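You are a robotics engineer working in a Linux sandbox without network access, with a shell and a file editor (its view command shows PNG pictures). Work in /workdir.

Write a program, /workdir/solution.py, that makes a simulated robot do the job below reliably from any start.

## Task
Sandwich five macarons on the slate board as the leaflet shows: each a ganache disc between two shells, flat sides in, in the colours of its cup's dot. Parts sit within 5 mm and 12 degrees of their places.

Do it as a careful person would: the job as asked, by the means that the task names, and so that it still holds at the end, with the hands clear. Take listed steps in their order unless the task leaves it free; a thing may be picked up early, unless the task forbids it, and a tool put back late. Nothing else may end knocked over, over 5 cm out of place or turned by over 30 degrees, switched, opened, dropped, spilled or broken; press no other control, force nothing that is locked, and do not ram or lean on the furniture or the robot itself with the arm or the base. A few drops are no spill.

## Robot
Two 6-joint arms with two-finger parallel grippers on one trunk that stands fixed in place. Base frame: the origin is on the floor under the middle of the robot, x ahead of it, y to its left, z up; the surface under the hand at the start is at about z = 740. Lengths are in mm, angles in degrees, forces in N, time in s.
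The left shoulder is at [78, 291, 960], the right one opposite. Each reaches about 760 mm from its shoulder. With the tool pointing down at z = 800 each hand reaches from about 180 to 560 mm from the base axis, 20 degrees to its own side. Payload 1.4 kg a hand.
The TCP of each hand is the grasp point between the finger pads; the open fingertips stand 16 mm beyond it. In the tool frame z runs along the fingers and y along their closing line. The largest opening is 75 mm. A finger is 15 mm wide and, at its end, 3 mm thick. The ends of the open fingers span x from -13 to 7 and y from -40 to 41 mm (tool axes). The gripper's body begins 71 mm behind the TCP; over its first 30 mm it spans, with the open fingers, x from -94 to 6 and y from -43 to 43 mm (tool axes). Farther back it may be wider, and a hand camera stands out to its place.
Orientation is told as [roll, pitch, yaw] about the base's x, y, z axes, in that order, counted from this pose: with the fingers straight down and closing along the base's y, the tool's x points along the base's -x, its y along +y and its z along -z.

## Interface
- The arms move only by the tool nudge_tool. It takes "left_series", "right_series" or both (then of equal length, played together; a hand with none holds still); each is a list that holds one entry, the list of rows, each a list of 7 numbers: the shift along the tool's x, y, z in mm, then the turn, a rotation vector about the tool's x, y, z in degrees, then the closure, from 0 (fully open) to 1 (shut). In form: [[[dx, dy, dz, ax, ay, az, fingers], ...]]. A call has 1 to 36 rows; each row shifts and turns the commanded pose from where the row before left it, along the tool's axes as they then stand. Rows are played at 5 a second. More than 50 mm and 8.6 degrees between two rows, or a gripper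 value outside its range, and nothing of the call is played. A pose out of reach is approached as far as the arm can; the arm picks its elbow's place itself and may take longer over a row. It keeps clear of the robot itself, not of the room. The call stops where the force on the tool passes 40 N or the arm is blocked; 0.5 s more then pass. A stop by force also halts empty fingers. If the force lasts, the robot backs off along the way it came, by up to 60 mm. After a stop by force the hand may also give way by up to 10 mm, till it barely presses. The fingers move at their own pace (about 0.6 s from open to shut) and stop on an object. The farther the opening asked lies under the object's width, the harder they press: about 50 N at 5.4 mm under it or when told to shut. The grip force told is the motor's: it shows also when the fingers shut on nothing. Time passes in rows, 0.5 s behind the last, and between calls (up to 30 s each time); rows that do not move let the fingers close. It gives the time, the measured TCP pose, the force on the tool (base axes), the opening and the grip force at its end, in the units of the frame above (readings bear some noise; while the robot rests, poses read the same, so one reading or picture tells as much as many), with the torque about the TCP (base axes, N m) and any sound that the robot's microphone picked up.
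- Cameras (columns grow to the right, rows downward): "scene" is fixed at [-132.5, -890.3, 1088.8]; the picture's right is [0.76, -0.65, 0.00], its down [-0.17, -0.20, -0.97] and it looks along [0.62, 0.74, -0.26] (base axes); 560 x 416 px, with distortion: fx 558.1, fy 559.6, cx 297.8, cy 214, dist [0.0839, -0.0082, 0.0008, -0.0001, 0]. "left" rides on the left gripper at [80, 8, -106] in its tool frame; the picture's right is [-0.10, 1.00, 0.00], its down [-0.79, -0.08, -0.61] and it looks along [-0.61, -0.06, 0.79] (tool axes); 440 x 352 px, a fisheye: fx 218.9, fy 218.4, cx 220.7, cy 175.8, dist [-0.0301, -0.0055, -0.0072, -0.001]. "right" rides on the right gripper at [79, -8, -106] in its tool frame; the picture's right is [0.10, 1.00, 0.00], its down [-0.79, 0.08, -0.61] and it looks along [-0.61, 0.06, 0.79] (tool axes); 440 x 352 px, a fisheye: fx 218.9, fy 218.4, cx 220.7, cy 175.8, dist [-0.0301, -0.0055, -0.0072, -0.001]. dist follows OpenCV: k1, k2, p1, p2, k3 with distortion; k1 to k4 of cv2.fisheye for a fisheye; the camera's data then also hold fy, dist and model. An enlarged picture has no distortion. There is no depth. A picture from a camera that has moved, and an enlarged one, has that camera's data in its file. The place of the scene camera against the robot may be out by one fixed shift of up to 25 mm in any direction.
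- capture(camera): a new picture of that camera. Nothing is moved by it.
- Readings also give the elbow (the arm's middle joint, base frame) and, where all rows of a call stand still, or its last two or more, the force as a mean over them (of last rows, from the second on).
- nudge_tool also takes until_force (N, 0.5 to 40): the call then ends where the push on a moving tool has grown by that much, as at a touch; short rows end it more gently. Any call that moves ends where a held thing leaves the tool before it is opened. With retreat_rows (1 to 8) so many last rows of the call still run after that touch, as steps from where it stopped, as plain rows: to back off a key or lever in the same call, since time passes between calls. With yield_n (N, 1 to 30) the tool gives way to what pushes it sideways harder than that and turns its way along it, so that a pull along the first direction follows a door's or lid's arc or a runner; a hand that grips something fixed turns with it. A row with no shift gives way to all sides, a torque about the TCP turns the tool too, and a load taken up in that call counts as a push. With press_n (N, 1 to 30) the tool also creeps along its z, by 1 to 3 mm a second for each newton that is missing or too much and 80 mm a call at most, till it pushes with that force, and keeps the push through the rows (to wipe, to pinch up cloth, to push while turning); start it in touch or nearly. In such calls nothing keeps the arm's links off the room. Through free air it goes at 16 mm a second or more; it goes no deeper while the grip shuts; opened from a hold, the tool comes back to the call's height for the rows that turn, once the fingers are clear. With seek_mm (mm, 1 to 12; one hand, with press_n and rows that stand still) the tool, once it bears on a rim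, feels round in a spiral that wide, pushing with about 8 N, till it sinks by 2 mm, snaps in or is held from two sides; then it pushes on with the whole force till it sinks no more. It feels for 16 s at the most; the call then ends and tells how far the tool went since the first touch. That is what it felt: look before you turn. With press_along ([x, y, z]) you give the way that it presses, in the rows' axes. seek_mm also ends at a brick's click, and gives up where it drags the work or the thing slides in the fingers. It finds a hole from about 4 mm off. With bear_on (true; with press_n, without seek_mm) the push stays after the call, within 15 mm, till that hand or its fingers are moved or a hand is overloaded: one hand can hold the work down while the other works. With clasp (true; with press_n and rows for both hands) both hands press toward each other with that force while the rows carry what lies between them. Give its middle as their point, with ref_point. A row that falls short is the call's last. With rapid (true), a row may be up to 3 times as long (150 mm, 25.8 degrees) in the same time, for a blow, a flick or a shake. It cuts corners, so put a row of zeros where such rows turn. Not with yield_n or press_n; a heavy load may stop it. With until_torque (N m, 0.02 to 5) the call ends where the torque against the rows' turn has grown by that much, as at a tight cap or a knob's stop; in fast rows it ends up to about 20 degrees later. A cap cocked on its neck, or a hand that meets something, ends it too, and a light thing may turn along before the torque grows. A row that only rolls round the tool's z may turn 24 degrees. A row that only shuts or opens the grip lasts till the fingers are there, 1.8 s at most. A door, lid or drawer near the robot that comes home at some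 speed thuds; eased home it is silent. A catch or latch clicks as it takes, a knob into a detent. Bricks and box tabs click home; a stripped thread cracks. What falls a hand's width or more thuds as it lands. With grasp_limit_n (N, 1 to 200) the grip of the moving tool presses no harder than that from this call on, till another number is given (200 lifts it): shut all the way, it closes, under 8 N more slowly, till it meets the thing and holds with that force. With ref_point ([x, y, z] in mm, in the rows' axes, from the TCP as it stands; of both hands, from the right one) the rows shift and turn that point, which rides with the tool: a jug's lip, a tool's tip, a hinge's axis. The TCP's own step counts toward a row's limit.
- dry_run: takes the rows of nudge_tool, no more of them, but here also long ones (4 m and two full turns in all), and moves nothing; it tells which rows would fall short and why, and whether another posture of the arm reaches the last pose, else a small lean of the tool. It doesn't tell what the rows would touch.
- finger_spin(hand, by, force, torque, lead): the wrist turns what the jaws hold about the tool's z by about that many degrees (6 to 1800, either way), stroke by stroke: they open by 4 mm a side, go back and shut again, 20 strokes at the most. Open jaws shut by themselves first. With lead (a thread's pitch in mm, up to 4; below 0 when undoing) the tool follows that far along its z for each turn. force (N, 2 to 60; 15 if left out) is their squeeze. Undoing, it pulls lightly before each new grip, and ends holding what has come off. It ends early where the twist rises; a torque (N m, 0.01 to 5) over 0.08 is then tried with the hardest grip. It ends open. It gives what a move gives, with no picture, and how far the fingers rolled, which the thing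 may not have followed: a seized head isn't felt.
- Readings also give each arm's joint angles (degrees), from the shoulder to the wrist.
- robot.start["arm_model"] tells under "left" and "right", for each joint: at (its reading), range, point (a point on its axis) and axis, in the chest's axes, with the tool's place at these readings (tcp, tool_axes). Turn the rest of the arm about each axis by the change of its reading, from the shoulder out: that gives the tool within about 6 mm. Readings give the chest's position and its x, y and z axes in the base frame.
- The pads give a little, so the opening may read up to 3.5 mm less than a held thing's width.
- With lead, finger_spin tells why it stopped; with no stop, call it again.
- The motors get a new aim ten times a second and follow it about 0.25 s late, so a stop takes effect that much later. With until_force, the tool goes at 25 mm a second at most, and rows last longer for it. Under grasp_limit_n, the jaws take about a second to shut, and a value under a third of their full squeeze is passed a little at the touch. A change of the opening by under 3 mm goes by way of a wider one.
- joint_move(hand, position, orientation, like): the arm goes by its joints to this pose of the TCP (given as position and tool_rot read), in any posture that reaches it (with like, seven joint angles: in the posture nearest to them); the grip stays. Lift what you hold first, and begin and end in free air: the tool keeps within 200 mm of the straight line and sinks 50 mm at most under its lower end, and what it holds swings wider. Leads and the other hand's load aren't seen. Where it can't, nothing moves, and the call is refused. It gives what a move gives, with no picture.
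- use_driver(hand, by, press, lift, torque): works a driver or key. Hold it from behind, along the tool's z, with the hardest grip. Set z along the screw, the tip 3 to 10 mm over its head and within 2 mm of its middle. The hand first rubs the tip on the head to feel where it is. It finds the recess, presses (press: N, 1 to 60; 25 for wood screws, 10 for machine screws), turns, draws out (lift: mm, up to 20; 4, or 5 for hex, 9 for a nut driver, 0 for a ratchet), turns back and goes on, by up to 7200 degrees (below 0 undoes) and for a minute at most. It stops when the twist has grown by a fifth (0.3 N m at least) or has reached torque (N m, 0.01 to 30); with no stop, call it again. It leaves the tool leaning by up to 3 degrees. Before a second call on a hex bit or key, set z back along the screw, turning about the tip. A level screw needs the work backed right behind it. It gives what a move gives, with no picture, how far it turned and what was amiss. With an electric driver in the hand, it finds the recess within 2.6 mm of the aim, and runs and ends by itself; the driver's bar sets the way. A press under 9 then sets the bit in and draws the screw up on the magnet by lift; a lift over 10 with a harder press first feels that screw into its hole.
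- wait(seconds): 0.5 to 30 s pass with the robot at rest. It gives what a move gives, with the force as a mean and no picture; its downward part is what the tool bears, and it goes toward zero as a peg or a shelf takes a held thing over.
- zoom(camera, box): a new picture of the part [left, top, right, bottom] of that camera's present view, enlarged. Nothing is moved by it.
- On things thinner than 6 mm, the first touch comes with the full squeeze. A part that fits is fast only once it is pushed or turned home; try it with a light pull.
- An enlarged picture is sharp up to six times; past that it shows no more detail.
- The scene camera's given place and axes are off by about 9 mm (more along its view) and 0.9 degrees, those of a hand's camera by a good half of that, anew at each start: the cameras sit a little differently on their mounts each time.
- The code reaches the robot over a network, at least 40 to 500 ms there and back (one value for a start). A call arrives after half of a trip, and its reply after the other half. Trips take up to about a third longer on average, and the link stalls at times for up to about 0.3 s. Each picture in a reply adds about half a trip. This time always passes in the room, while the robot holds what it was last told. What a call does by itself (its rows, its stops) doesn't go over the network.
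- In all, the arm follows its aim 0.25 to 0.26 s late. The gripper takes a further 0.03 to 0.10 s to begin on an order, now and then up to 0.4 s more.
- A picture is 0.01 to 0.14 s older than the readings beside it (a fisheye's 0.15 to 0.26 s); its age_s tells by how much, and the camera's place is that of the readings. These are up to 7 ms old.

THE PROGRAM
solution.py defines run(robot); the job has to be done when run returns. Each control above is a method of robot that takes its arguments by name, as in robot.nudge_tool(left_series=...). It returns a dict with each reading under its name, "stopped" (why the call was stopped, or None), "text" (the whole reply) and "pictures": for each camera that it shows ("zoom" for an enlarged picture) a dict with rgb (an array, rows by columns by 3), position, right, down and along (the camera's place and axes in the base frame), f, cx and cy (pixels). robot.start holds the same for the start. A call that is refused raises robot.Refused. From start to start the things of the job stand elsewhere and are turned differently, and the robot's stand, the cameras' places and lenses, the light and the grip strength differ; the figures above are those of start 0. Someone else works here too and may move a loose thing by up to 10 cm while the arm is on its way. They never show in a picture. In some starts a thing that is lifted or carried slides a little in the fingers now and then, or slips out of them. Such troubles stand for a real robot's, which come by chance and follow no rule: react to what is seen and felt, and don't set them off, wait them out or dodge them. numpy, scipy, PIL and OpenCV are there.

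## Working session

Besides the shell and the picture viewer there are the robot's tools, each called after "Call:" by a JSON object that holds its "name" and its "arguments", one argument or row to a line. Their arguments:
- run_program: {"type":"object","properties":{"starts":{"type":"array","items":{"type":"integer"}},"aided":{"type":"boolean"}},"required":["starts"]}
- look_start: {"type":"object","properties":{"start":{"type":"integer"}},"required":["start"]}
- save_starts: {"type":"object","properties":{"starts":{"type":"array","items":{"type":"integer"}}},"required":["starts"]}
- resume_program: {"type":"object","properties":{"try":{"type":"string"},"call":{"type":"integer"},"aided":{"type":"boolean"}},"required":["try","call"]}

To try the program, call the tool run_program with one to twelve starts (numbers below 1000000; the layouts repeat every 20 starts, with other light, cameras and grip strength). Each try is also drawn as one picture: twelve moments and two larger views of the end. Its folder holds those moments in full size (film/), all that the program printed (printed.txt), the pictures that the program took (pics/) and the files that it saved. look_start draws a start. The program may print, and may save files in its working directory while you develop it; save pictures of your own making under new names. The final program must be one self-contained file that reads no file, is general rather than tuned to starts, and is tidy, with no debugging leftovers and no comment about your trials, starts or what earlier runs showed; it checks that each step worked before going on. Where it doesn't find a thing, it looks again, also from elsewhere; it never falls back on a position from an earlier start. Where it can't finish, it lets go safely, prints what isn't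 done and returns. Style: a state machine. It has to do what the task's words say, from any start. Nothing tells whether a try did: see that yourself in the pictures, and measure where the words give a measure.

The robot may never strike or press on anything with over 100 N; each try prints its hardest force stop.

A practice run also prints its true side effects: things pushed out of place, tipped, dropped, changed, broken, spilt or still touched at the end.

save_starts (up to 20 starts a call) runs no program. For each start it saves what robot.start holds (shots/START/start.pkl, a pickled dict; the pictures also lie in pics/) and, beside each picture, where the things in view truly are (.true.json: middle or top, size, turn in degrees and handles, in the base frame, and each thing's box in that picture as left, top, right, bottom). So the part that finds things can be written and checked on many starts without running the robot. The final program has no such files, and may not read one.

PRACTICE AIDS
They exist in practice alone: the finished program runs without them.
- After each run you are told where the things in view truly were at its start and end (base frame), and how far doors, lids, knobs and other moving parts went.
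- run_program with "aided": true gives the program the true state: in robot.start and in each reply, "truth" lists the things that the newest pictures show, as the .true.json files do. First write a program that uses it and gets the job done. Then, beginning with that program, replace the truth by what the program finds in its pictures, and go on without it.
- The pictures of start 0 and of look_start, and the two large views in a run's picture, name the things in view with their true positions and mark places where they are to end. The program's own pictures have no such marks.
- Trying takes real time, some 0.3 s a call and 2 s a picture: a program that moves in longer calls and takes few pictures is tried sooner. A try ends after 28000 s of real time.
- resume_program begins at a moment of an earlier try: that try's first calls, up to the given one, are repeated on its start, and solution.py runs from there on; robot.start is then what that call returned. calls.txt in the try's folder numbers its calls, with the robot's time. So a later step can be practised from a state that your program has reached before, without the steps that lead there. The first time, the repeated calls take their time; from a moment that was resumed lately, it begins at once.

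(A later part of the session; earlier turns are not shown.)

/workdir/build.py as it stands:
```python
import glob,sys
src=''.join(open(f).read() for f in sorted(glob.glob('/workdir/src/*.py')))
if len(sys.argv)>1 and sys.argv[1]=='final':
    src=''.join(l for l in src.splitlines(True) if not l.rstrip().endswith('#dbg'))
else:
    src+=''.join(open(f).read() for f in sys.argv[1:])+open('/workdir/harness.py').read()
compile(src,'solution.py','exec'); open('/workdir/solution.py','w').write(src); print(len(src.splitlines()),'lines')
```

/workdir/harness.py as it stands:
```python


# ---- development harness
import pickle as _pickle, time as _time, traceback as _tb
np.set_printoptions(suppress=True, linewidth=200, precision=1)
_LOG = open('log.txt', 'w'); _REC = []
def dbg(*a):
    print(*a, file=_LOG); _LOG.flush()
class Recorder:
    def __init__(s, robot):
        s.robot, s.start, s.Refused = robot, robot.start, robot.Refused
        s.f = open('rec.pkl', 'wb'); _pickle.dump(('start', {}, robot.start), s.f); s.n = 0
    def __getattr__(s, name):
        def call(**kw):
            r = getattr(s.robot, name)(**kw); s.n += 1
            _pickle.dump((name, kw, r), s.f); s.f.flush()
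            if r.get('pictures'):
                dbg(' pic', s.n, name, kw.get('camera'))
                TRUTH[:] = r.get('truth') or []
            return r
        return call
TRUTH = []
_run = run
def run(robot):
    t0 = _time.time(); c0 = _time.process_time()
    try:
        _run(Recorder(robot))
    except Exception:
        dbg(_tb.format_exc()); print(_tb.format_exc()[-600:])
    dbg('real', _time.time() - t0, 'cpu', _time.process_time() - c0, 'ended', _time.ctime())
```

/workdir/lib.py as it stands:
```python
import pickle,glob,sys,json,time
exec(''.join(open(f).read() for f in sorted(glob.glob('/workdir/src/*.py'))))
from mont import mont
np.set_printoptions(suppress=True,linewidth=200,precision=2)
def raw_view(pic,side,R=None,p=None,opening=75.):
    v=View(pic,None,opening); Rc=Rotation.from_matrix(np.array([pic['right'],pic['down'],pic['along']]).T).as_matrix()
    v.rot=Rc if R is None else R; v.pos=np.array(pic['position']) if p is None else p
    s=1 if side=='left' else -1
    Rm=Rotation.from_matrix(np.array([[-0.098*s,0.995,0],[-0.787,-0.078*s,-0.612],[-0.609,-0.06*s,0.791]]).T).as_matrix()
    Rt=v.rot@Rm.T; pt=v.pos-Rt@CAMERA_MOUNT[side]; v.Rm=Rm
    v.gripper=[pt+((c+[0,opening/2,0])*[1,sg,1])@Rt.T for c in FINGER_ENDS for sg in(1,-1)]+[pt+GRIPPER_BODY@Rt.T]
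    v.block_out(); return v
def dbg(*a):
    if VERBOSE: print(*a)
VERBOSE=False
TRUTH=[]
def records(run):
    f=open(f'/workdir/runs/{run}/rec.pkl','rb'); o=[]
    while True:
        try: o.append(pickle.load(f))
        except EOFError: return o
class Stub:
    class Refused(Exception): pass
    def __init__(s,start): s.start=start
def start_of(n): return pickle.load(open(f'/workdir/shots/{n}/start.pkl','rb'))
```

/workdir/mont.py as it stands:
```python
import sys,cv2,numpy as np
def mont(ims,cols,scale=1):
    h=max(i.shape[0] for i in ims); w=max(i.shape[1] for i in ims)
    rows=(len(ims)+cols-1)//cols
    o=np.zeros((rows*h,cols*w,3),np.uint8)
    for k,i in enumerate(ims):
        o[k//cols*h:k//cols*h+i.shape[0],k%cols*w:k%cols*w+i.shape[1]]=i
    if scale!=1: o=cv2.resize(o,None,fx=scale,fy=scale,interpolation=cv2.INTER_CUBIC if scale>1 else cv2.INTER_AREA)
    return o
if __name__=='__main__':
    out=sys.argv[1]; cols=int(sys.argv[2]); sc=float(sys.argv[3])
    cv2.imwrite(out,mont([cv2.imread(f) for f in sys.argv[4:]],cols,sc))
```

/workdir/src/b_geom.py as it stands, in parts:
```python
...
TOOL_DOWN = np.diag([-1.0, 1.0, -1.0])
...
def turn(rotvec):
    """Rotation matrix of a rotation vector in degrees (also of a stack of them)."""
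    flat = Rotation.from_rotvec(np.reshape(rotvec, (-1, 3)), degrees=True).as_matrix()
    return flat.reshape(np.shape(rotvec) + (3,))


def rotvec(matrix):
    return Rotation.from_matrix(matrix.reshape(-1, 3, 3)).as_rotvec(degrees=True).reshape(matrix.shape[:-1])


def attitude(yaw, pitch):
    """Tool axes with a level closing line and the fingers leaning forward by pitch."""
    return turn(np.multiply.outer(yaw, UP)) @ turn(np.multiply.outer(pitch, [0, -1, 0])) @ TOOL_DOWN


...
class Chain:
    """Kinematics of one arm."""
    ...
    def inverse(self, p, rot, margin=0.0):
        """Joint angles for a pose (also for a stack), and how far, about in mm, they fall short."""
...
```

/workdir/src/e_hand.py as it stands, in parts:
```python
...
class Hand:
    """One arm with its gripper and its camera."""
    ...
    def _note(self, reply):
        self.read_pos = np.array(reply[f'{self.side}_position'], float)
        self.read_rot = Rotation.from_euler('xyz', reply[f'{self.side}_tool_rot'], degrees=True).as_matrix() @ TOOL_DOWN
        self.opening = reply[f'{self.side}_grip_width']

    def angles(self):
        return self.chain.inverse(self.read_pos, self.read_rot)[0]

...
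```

```bash
cd /workdir && cat > t14.py <<'E'
from lib import *
np.set_printoptions(precision=1)
def pose(r,s): return np.array(r[f'{s}_position'],float), Rotation.from_euler('xyz', r[f'{s}_tool_rot'], degrees=True).as_matrix() @ TOOL_DOWN
R=records(sys.argv[1]); a,b=int(sys.argv[2]),int(sys.argv[3])
last={s:pose(R[0][2],s) for s in('left','right')}
ch={s:Chain(R[0][2]['arm_model'][s],np.array(R[0][2]['chest position'])) for s in last}
for i,(n,kw,r) in enumerate(R):
    if n!='nudge_tool': continue
    s='left' if 'left_series' in kw else 'right'
    p,Rm=last[s]; p0,R0=p,Rm
    for row in kw[s+'_series'][0]:
        p=p+Rm@row[:3]; Rm=Rm@turn(row[3:6])
    p1,R1=pose(r,s)
    q0=ch[s].inverse(p0,R0)[0]; qc=ch[s].inverse(p,Rm)[0]; q1=ch[s].inverse(p1,R1)[0]
    if a<=i<b: print(i,s[0],len(kw[s+'_series'][0]),'cmd',p-p0,'e',p1-p,'dq cmd',np.round(qc-q0,2).tolist(),'e',np.round(q1-qc,2).tolist(),[k for k in kw if 'series' not in k] or '')
    last[s]=p,Rm
E
python3 t14.py 009_start0 0 100; python3 - <<'E'
import sys; sys.path.insert(0,'/workdir')
from lib import *
R=records('009_start0'); print(R[44][2]['text']); print(R[44][2].keys())
E
```

```text
1 l 12 cmd [-79.7 338.  -22.2] e [-1.7 -0.6 -0.2] dq cmd [-80.26, -0.16, 5.15, -5.5, -0.35, -24.76] e [0.1, -0.14, 0.24, 0.09, 0.6, 0.4] 
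2 r 13 cmd [60.3 37.8 13.7] e [-1.1  2.1 -0.7] dq cmd [4.89, -40.28, 42.13, -58.15, -6.95, 22.71] e [0.28, 0.17, -0.5, 1.2, -0.07, -0.21] 
5 r 10 cmd [-36.2  55.7 -60.4] e [2.  0.7 0.5] dq cmd [12.57, 24.83, -17.34, 31.81, 7.82, 9.58] e [0.06, 0.07, -0.13, -0.3, -0.41, -0.48] 
7 r 8 cmd [  2.7  92.5 -19.9] e [-1.3  0.3 -1.6] dq cmd [21.25, -10.62, 15.43, -18.67, -3.02, -8.03] e [0.42, 0.4, -0.07, 0.26, 0.71, 1.06] 
10 r 7 cmd [-24.1 122.2  21.4] e [ 2.2 -1.  -1.4] dq cmd [24.46, 26.87, -31.54, 29.35, 4.27, 32.48] e [-0.0, 0.12, 0.16, -0.55, 0.61, -0.45] 
12 r 11 cmd [121.6 105.4 -39.1] e [-2.2 -1.5  0.3] dq cmd [2.39, 17.14, -8.95, -32.67, -8.01, -35.36] e [0.21, -0.24, 0.08, 0.63, 0.67, 0.68] 
15 r 13 cmd [-21.3 -80.   -4.7] e [0.6 1.4 1.1] dq cmd [-8.13, 2.96, -6.88, 25.94, 9.85, 43.55] e [0.06, -0.1, -0.11, -0.14, -0.26, -0.32] 
17 r 8 cmd [   4.8 -153.7  -17.3] e [-2.9  0.1 -2.2] dq cmd [-22.89, -14.97, 25.49, -21.07, -9.47, -50.64] e [0.3, 0.25, 0.15, 0.3, 0.63, 0.78] 
19 r 11 cmd [ -13.1 -255.2   13.5] e [ 0.8 -0.   1.3] dq cmd [-40.99, 16.3, -26.56, 19.6, 2.85, 2.32] e [-0.07, -0.27, 0.09, -0.14, -0.45, -0.58] 
21 r 6 cmd [ 69.9  11.5 -17.5] e [-2.6 -1.  -1.6] dq cmd [5.7, -2.61, 11.51, -28.3, -1.48, 2.53] e [-0.06, 0.18, -0.08, 0.49, 0.42, -0.59] 
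24 r 8 cmd [-164.2   52.6  133.1] e [ 1.2  1.6 -2.8] dq cmd [-6.26, -17.03, -11.38, 57.88, 3.23, 7.53] e [0.24, 0.03, 0.6, -0.62, -0.42, -0.46] 
25 l 17 cmd [ 184.  -248.9  -10.1] e [-1.6 -1.2 -0.7] dq cmd [61.93, -30.08, 44.01, -69.98, 1.2, 1.07] e [-0.15, -0.15, 0.01, 0.45, -0.59, 0.66] 
28 l 11 cmd [  -0.2   24.7 -106.5] e [0.4 2.7 0.7] dq cmd [-10.08, 30.09, -14.78, 19.11, -22.31, -45.49] e [-0.27, -0.36, 0.31, -0.47, 0.45, 0.41] 
31 l 9 cmd [  95.4 -129.3   -9.2] e [ 0.8 -1.9  1.2] dq cmd [22.32, 20.57, -23.55, -5.37, 25.06, 51.97] e [0.06, -0.27, 0.34, -0.73, -0.58, -0.7] 
34 l 7 cmd [-134.    -7.5   12.8] e [2.7 0.2 1.3] dq cmd [7.01, -9.63, 6.6, 24.13, -0.13, 14.18] e [0.02, 0.23, -0.63, 0.2, 0.32, -0.76] 
36 l 6 cmd [  34.5 -120.7   -3.4] e [-1.7  1.2  0.3] dq cmd [16.55, 11.21, -14.06, -4.19, 15.65, 29.0] e [-0.23, -0.33, 0.35, -0.02, -0.83, -1.08] 
39 l 13 cmd [-24.7 -62.5  10.6] e [ 1.4 -0.3  1.2] dq cmd [5.2, 3.91, -8.53, -0.16, -19.36, -52.04] e [0.12, -0.28, 0.26, -0.51, 0.75, 0.52] 
41 l 8 cmd [149.4 121.3 -57.1] e [1.6 2.1 2.8] dq cmd [-24.9, 17.77, -17.21, 3.54, -13.52, -27.16] e [-0.06, -0.71, 0.69, -0.66, 0.78, 0.4] 
43 l 5 cmd [ -2.1  -2.4 -47. ] e [0.7 1.6 1. ] dq cmd [0.19, 3.61, 4.7, -8.63, -0.43, 0.21] e [-0.01, 0.18, -0.68, 0.82, 0.6, 0.18] 
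44 l 2 cmd [1.5 1.1 1.7] e [-2.1  1.1 -4. ] dq cmd [-0.15, -0.69, 1.03, -1.17, 0.14, 0.12] e [0.06, 0.56, -0.23, 0.45, 0.28, 0.15] 
45 l 2 cmd [2.8 0.5 5. ] e [-2.  -0.2 -3.8] dq cmd [-0.07, -0.4, -0.43, 0.36, 0.32, 0.03] e [0.1, 0.49, -0.09, 0.16, -0.04, 0.02] 
47 l 4 cmd [-0.6  0.4 47.7] e [-0.6 -0.4 -3.3] dq cmd [0.01, -4.3, -3.56, 7.8, 0.1, -0.01] e [0.04, 0.17, 0.48, -0.64, -0.07, 0.03] 
48 l 2 cmd [-0.2  0.3 30.6] e [ 1.1 -0.8 -3.3] dq cmd [-0.08, -1.76, -4.0, 5.87, -0.19, -0.02] e [0.07, 0.41, 0.05, -0.57, 0.14, 0.09] 
50 l 2 cmd [ -0.8   1.1 -31.1] e [-2.3  0.4  3.6] dq cmd [0.06, 2.11, 3.34, -4.86, 0.4, -0.04] e [-0.03, -0.55, 0.12, 0.66, -0.27, 0.1] 
52 l 6 cmd [  2.7   0.4 -54.9] e [-1.6 -0.9  3.2] dq cmd [-0.03, 5.18, 3.62, -8.88, 0.38, -0.14] e [0.06, -0.34, -0.16, 0.71, -0.26, 0.24] 
54 l 2 cmd [-2.   3.3 -0. ] e [-3.5 -1.3 -1.8] dq cmd [-0.29, -0.69, 1.32, -0.56, -0.17, -0.37] e [0.22, 0.27, -0.18, 0.63, -0.1, 0.56] 
55 l 2 cmd [2.6 0.4 4.8] e [-3.2  0.3 -2.9] dq cmd [-0.19, -0.52, -0.09, 0.03, -0.16, -0.29] e [0.08, 0.31, 0.0, 0.44, 0.05, 0.55] 
56 l 2 cmd [-0.3 -1.6  1.1] e [-3.2  0.8 -3.2] dq cmd [0.14, -0.03, -0.19, 0.2, -0.14, 0.0] e [0.05, 0.24, 0.22, 0.25, 0.11, 0.48] 
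57 l 3 cmd [ 0.2 -0.6 -8.1] e [-1.9  0.3  2.5] dq cmd [0.03, 0.97, 0.17, -1.09, -0.06, 0.08] e [0.07, -0.57, 0.45, 0.19, 0.18, 0.47] ['until_force']
58 l 2 cmd [-1.4  0.6 -5.7] e [-1.4 -0.9  2.4] dq cmd [-0.02, 0.81, -0.23, 0.06, -0.06, 0.01] e [0.22, -0.52, 0.4, -0.01, 0.3, 0.5] 
59 l 2 cmd [-0.5  1.3  0.1] e [-0.6 -0.3  1.9] dq cmd [-0.15, -0.06, 0.07, 0.19, -0.12, -0.03] e [0.14, -0.42, 0.34, -0.08, 0.34, 0.37] 
60 l 2 cmd [-0.8 -0.6  0.5] e [-0.8  0.4  1.2] dq cmd [0.08, -0.1, 0.08, 0.06, -0.05, 0.12] e [0.13, -0.41, 0.47, -0.19, 0.46, 0.29] 
61 l 2 cmd [0. 0. 0.] e [0.4 1.6 1.4] dq cmd [0.0, 0.0, 0.0, 0.0, 0.0, 0.0] e [-0.12, -0.38, 0.41, -0.25, 0.23, 0.17] ['grasp_limit_n']
62 l 5 cmd [ 0.2  0.4 56.2] e [-1.3  1.  -3.1] dq cmd [-0.05, -5.1, -4.16, 9.25, -0.02, -0.05] e [0.02, -0.14, 0.98, -0.85, 0.28, 0.27] 
63 l 11 cmd [ -84.8 -207.2    7.6] e [ 2.2 -1.2  1.8] dq cmd [24.75, 14.53, -28.74, 10.88, 10.02, 30.19] e [0.0, -0.35, 0.4, -0.78, 0.49, 0.75] 
65 l 5 cmd [ -4.6  -1.  -42.4] e [0.3 0.8 2.8] dq cmd [0.38, 2.31, 5.03, -6.51, -0.18, -0.11] e [-0.04, -0.11, -0.45, 0.69, 0.31, 0.65] 
66 l 2 cmd [ 2.2 -1.5 -0.9] e [-1.4  1.4  0.1] dq cmd [-0.04, 0.07, 0.19, -0.9, 0.05, -0.05] e [0.06, 0.13, -0.39, 0.84, 0.35, 0.65] 
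67 l 2 cmd [ 1.7 -0.6  2.7] e [-2.8  2.4 -3.6] dq cmd [-0.1, -0.26, -0.03, -0.16, -0.04, -0.01] e [0.11, 0.09, 0.49, 0.25, 0.39, 0.62] 
68 l 2 cmd [ 1.5 -1.   3.7] e [ 0.2 -0.9  0.1] dq cmd [-0.06, 0.05, -0.89, 0.6, -0.03, 0.03] e [0.11, 0.09, -0.17, -0.06, 0.37, 0.61] 
70 l 2 cmd [-1.7  2.8 -0.1] e [ 0.9 -0.2 -1. ] dq cmd [-0.05, -0.04, -0.05, 0.86, 0.05, 0.06] e [-0.01, -0.13, 0.54, -0.72, 0.26, 0.49] 
71 l 2 cmd [-0.8 -0.1  0.8] e [ 1.3 -1.3  2.9] dq cmd [0.06, 0.18, -0.59, 0.66, 0.02, 0.1] e [0.04, -0.18, -0.22, -0.06, 0.25, 0.4] 
72 l 2 cmd [-0.4  1.1 -3.9] e [0.  0.2 2.5] dq cmd [-0.05, 0.05, 0.77, -0.67, 0.01, 0.09] e [0.02, -0.08, -0.43, 0.59, 0.22, 0.34] 
73 l 3 cmd [ 1.2 -1.8 -9.2] e [-1.4  1.7  0.7] dq cmd [0.03, 0.59, 1.07, -2.2, 0.03, 0.07] e [0.05, 0.09, -0.46, 1.0, 0.28, 0.23] ['until_force']
74 l 2 cmd [ 1.4 -1.4  0.8] e [-1.3  2.6  0.3] dq cmd [-0.03, -0.13, 0.18, -0.6, -0.06, 0.11] e [-0.02, -0.07, -0.08, 0.82, 0.3, 0.22] 
75 l 2 cmd [-0.1 -0.9  0.4] e [-1.   3.3  0. ] dq cmd [0.07, 0.15, -0.38, 0.18, -0.01, 0.02] e [-0.08, -0.24, 0.35, 0.51, 0.31, 0.21] 
76 l 2 cmd [-0.3 -0.7 -3.2] e [-0.2  2.5  2.4] dq cmd [0.07, 0.46, -0.17, -0.23, -0.01, 0.02] e [-0.08, -0.25, -0.16, 0.86, 0.35, 0.25] ['until_force']
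78 l 2 cmd [0. 0. 0.] e [-2.   1.   2.5] dq cmd [0.0, 0.0, 0.0, 0.0, 0.0, 0.0] e [0.08, -0.59, 0.56, 0.27, 0.08, 0.3] ['grasp_limit_n']
79 l 4 cmd [-0.1  0.8 46.2] e [ 0.  -1.3 -3.9] dq cmd [0.03, -2.59, -5.52, 8.1, 0.24, -0.06] e [0.01, 0.26, 0.44, -0.85, -0.17, 0.32] 
81 l 23 cmd [-212.8  633.1  166.2] e [ 2.2 -0.7  0.4] dq cmd [-102.85, -57.31, 52.4, 25.23, 1.75, 0.17] e [0.17, -0.23, 0.12, -0.31, -0.39, 0.41] 
82 r 20 cmd [  44.6  555.8 -156.8] e [-0.7  2.   2.1] dq cmd [92.05, 41.51, -26.71, -30.55, -0.77, -0.94] e [0.07, -0.14, -0.21, 0.02, -0.18, 0.69] 
84 r 5 cmd [ -6.9   0.8 -47.9] e [-2.4 -1.   1.8] dq cmd [0.85, 3.28, 5.45, -8.84, 0.23, -0.34] e [-0.02, -0.29, 0.09, 0.59, -0.44, 0.51] 
85 r 2 cmd [1.5 3.3 0.4] e [-2.3 -0.8  1.9] dq cmd [0.11, 0.17, -0.37, -0.46, 0.2, 0.13] e [-0.05, -0.21, -0.11, 0.77, -0.59, 0.28] 
87 r 3 cmd [-0.1 -0.4 -9.3] e [-1.3  1.5  2.9] dq cmd [0.05, 0.79, 0.8, -1.68, 0.27, 0.37] e [-0.03, -0.04, -0.65, 0.82, -0.75, -0.03] ['until_force']
88 r 2 cmd [-1.2 -2.1 -1.3] e [-1.9  0.1  0.7] dq cmd [0.0, -0.16, 0.6, -0.17, 0.15, 0.35] e [-0.04, 0.04, -0.27, 0.59, -0.77, -0.29] 
89 r 2 cmd [0.6 1.5 2.2] e [-1.2  0.9  0.1] dq cmd [0.01, -0.09, -0.36, 0.23, 0.02, 0.25] e [0.02, 0.09, -0.22, 0.2, -0.6, -0.57] 
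90 r 2 cmd [-0.8 -0.8  0.5] e [-0.7  0.9 -0.4] dq cmd [-0.06, -0.05, -0.06, 0.39, -0.17, 0.29] e [0.02, 0.12, -0.13, -0.0, -0.41, -0.43] 
91 r 2 cmd [0. 0. 0.] e [-0.5  1.4  0.1] dq cmd [0.0, 0.0, 0.0, 0.0, 0.0, 0.0] e [0.06, 0.09, -0.19, -0.01, -0.27, -0.29] ['grasp_limit_n']
92 r 5 cmd [ 0.6 -0.3 56.4] e [-0.1 -0.  -3.1] dq cmd [-0.16, -4.98, -4.43, 9.4, -0.27, -0.1] e [0.02, 0.2, 0.38, -0.58, -0.0, -0.2] 
93 r 11 cmd [ 100.2 -285.8   -0.5] e [-1.3  1.1 -2.1] dq cmd [-38.95, -21.5, 36.39, -14.18, 0.01, -0.6] e [0.31, 0.58, -0.4, 0.5, 0.34, 0.53] 
95 r 4 cmd [  3.   -2.3 -37.3] e [-0.6  0.2  1.6] dq cmd [-0.57, 4.39, 3.32, -8.55, -0.39, -0.78] e [0.26, -0.08, -0.36, 0.77, 0.63, 0.63] 
96 r 2 cmd [-0.9  0.6 -3.5] e [-1.   0.1  1.1] dq cmd [-0.0, 0.59, -0.02, -0.24, -0.35, -0.18] e [0.27, -0.03, -0.31, 0.74, 0.61, 0.52] 
98 r 2 cmd [-1.1 -0.1 -0. ] e [-0.5 -0.1  0.6] dq cmd [0.05, -0.07, 0.1, 0.13, 0.09, 0.18] e [0.16, 0.0, -0.2, 0.44, 0.4, 0.28] 
99 r 3 cmd [-0.6  0.3 -6.3] e [-0.2 -0.4  1.3] dq cmd [0.08, 0.89, 0.33, -1.1, 0.08, 0.24] e [0.09, -0.22, -0.01, 0.26, 0.32, 0.06] ['until_force']
clock: 85.5
left_position: [509.4, 88.6, 771.3]
left_tool_rot: [-3.2, -21.9, -52.6]
left_wrist_force: [2.1, -2.1, -0.9]
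left_ft_torque: [0.03, 0.05, 0.03]
left_grip_width: 54.0
left_grasp_force: 0.1
left_joint angles: [23.1, 53.1, 0.0, 75.5, 33.7, 76.6, -28.1]
left_elbow: [273.1, 209.0, 1118.0]
right_position: [275.4, -446.5, 977.5]
right_tool_rot: [0.6, 0.4, -33.7]
right_wrist_force: [0.4, -1.9, 0.9]
right_ft_torque: [0.02, -0.01, 0.0]
right_grip_width: 74.9
right_grasp_force: 0.0
right_joint angles: [-34.5, 7.4, 0.0, 97.3, 75.8, 89.4, -0.8]
right_elbow: [104.8, -331.0, 1222.1]
left joints allow a turn about the tool's z of: [90.0, -150.0]
chest position: [-0.1, 0.1, 959.9]
chest axes: [[1.0, 0.0, 0.0], [0.0, 1.0, 0.0], [0.0, 0.0, 1.0]]
dict_keys(['stopped', 'text', 'clock', 'left_position', 'left_tool_rot', 'left_wrist_force', 'left_ft_torque', 'left_grip_width', 'left_grasp_force', 'left_joint angles', 'left_elbow', 'right_position', 'right_tool_rot', 'right_wrist_force', 'right_ft_torque', 'right_grip_width', 'right_grasp_force', 'right_joint angles', 'right_elbow', "left joints allow a turn about the tool's z of", 'chest position', 'chest axes', 'truth', 'pictures'])
```

```bash
cd /workdir && cat > x_hunt.py <<'E'

def run(robot):
    h = Hand(robot, 'right')
    cmd = [h.read_pos, h.read_rot]
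    def play(rows, tag, **o):
        for row in rows:
            cmd[0] = cmd[0] + cmd[1] @ row[:3]; cmd[1] = cmd[1] @ turn(row[3:6])
        r = robot.nudge_tool(right_series=[[[*map(float, row), 0.0] for row in rows]], **o); show(r, tag)
    def show(r, tag):
        h._note(r)
        dbg(tag, r['clock'], 'e', h.read_pos - cmd[0], np.round(h.angles() - h.chain.inverse(*cmd)[0], 2).tolist(), 'F', r['right_wrist_force'], r['stopped'] or '')
    def goto(p, R, n, rest=0, tag='goto', **o):
        shift, twist = cmd[1].T @ (p - cmd[0]), rotvec(cmd[1].T @ R)
        s = np.linspace(0, 1, n + 1); s = s * s * (3 - 2 * s) if n > 3 else s
        play([np.r_[turn(twist * a).T @ shift, twist] * (b - a) for a, b in zip(s, s[1:])] + [np.zeros(6)] * rest, tag, **o)
    R = attitude(20., 15.)
    P = np.array([380., -400, 850])
    goto(P + [0, 0, 50], R, 12)
    goto(P, R, 5)
    for i in range(5): show(robot.wait(seconds=0.5), 'wait')
    show(robot.wait(seconds=3), 'wait3')
    for i in range(6): play([np.zeros(6)], 'zero1')
    for n in (2, 3, 5, 10):
        goto(P + [0, 0, 50], R, 5); goto(P, R, 5)
        for i in range(4): play([np.zeros(6)] * n, 'zero%d' % n)
    for n, rest in ((5, 0), (5, 1), (5, 2), (5, 3), (5, 5), (5, 10), (10, 0), (10, 3), (20, 0), (20, 3)):
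        for k in range(2):
            goto(P + [0, 0, 50], R, 5, tag='   up'); goto(P, R, n, rest, 'down n%d rest%d' % (n, rest))
    for n, rest in ((2, 0), (2, 2), (5, 0), (5, 2), (10, 0)):
        for k in range(2):
            goto(P + [0, 0, 50], R, 5, tag='   up'); goto(P + [0, 0, 10], R, 5, tag='   mid'); goto(P, R, n, rest, 'last10 n%d rest%d' % (n, rest))
    goto(P + [0, 0, 50], R, 5, tag='   up'); goto(P + [0, 0, 12], R, 5, tag='   mid')
    for k in range(12): goto(P + [0, 0, 11 - k], R, 1, 0, 'step1')
E
python3 build.py x_hunt.py
```

```text
1557 lines
```

Call:
{"name": "run_program", "arguments": {
  "starts": [0,6],
  "aided": true
}}

```text
start 0: the program ran to its end; ended at 231 s after 122 calls; force stops 0; side effects: none; picture: runs/010_start0/film.png
truly, at the start (base frame, mm): slate board middle [382.0, -238.0, 749.0], turned -107.0 degrees; green shell middle [515.0, 88.0, 749.0], turned 85.0 degrees; chocolate ganache disc middle [464.0, -582.0, 748.0], turned -105.0 degrees; green shell middle [522.0, 156.0, 749.0], turned -95.0 degrees; yellow shell middle [315.0, 108.0, 749.0], turned 85.0 degrees; mango ganache disc middle [401.0, -506.0, 748.0], turned -103.0 degrees; yellow shell middle [322.0, 175.0, 749.0], turned -95.0 degrees; purple shell middle [449.0, 95.0, 749.0], turned 85.0 degrees; vanilla ganache disc middle [399.0, -564.0, 748.0], turned -105.0 degrees; purple shell middle [455.0, 162.0, 749.0], turned -95.0 degrees; brown shell middle [582.0, 82.0, 749.0], turned 85.0 degrees; caramel ganache disc middle [546.0, -535.0, 748.0], turned -105.0 degrees; brown shell middle [589.0, 150.0, 749.0], turned -95.0 degrees; blue shell middle [382.0, 101.0, 749.0], turned 85.0 degrees; raspberry ganache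 disc middle [481.0, -518.0, 748.0], turned -105.0 degrees; blue shell middle [388.0, 169.0, 749.0], turned -95.0 degrees
truly, at the end (base frame, mm): slate board middle [382.0, -238.0, 749.0], turned -107.0 degrees; green shell middle [515.0, 88.0, 749.0], turned 85.0 degrees; chocolate ganache disc middle [464.0, -582.0, 748.0], turned -105.0 degrees; green shell middle [522.0, 156.0, 749.0], turned -95.0 degrees; yellow shell middle [315.0, 108.0, 749.0], turned 85.0 degrees; mango ganache disc middle [401.0, -506.0, 748.0], turned -103.0 degrees; yellow shell middle [322.0, 175.0, 749.0], turned -95.0 degrees; purple shell middle [449.0, 95.0, 749.0], turned 85.0 degrees; vanilla ganache disc middle [399.0, -564.0, 748.0], turned -105.0 degrees; purple shell middle [455.0, 162.0, 749.0], turned -95.0 degrees; brown shell middle [582.0, 82.0, 749.0], turned 85.0 degrees; caramel ganache disc middle [546.0, -535.0, 748.0], turned -105.0 degrees; brown shell middle [589.0, 150.0, 749.0], turned -95.0 degrees; blue shell middle [382.0, 101.0, 749.0], turned 85.0 degrees; raspberry ganache disc middle [481.0, -518.0, 748.0], turned -105.0 degrees; blue shell middle [388.0, 169.0, 749.0], turned -95.0 degrees

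start 6: the program ran to its end; ended at 221 s after 122 calls; force stops 0; side effects: none; picture: runs/010_start6/film.png
truly, at the start (base frame, mm): slate board middle [322.0, -170.0, 749.0], turned 106.0 degrees; green shell middle [547.0, 89.0, 749.0], turned 94.0 degrees; chocolate ganache disc middle [421.0, -598.0, 748.0], turned -91.0 degrees; green shell middle [543.0, 156.0, 749.0], turned -86.0 degrees; yellow shell middle [347.0, 75.0, 749.0], turned 94.0 degrees; mango ganache disc middle [356.0, -530.0, 748.0], turned -91.0 degrees; yellow shell middle [342.0, 143.0, 749.0], turned -86.0 degrees; purple shell middle [481.0, 84.0, 749.0], turned 94.0 degrees; vanilla ganache disc middle [354.0, -596.0, 748.0], turned -91.0 degrees; purple shell middle [476.0, 152.0, 749.0], turned -86.0 degrees; brown shell middle [614.0, 93.0, 749.0], turned 94.0 degrees; caramel ganache disc middle [486.0, -523.0, 748.0], turned 11.0 degrees; brown shell middle [610.0, 161.0, 749.0], turned -86.0 degrees; blue shell middle [414.0, 80.0, 749.0], turned 94.0 degrees; raspberry ganache disc middle [429.0, -523.0, 748.0], turned 90.0 degrees; blue shell middle [409.0, 147.0, 749.0], turned -86.0 degrees
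truly, at the end (base frame, mm): slate board middle [322.0, -170.0, 749.0], turned 106.0 degrees; green shell middle [547.0, 89.0, 749.0], turned 94.0 degrees; chocolate ganache disc middle [421.0, -598.0, 748.0], turned -91.0 degrees; green shell middle [543.0, 156.0, 749.0], turned -86.0 degrees; yellow shell middle [347.0, 75.0, 749.0], turned 94.0 degrees; mango ganache disc middle [356.0, -530.0, 748.0], turned -91.0 degrees; yellow shell middle [342.0, 143.0, 749.0], turned -86.0 degrees; purple shell middle [481.0, 84.0, 749.0], turned 94.0 degrees; vanilla ganache disc middle [354.0, -596.0, 748.0], turned -91.0 degrees; purple shell middle [476.0, 152.0, 749.0], turned -86.0 degrees; brown shell middle [614.0, 93.0, 749.0], turned 94.0 degrees; caramel ganache disc middle [486.0, -523.0, 748.0], turned 11.0 degrees; brown shell middle [610.0, 161.0, 749.0], turned -86.0 degrees; blue shell middle [414.0, 80.0, 749.0], turned 94.0 degrees; raspberry ganache disc middle [429.0, -523.0, 748.0], turned 90.0 degrees; blue shell middle [409.0, 147.0, 749.0], turned -86.0 degrees
```

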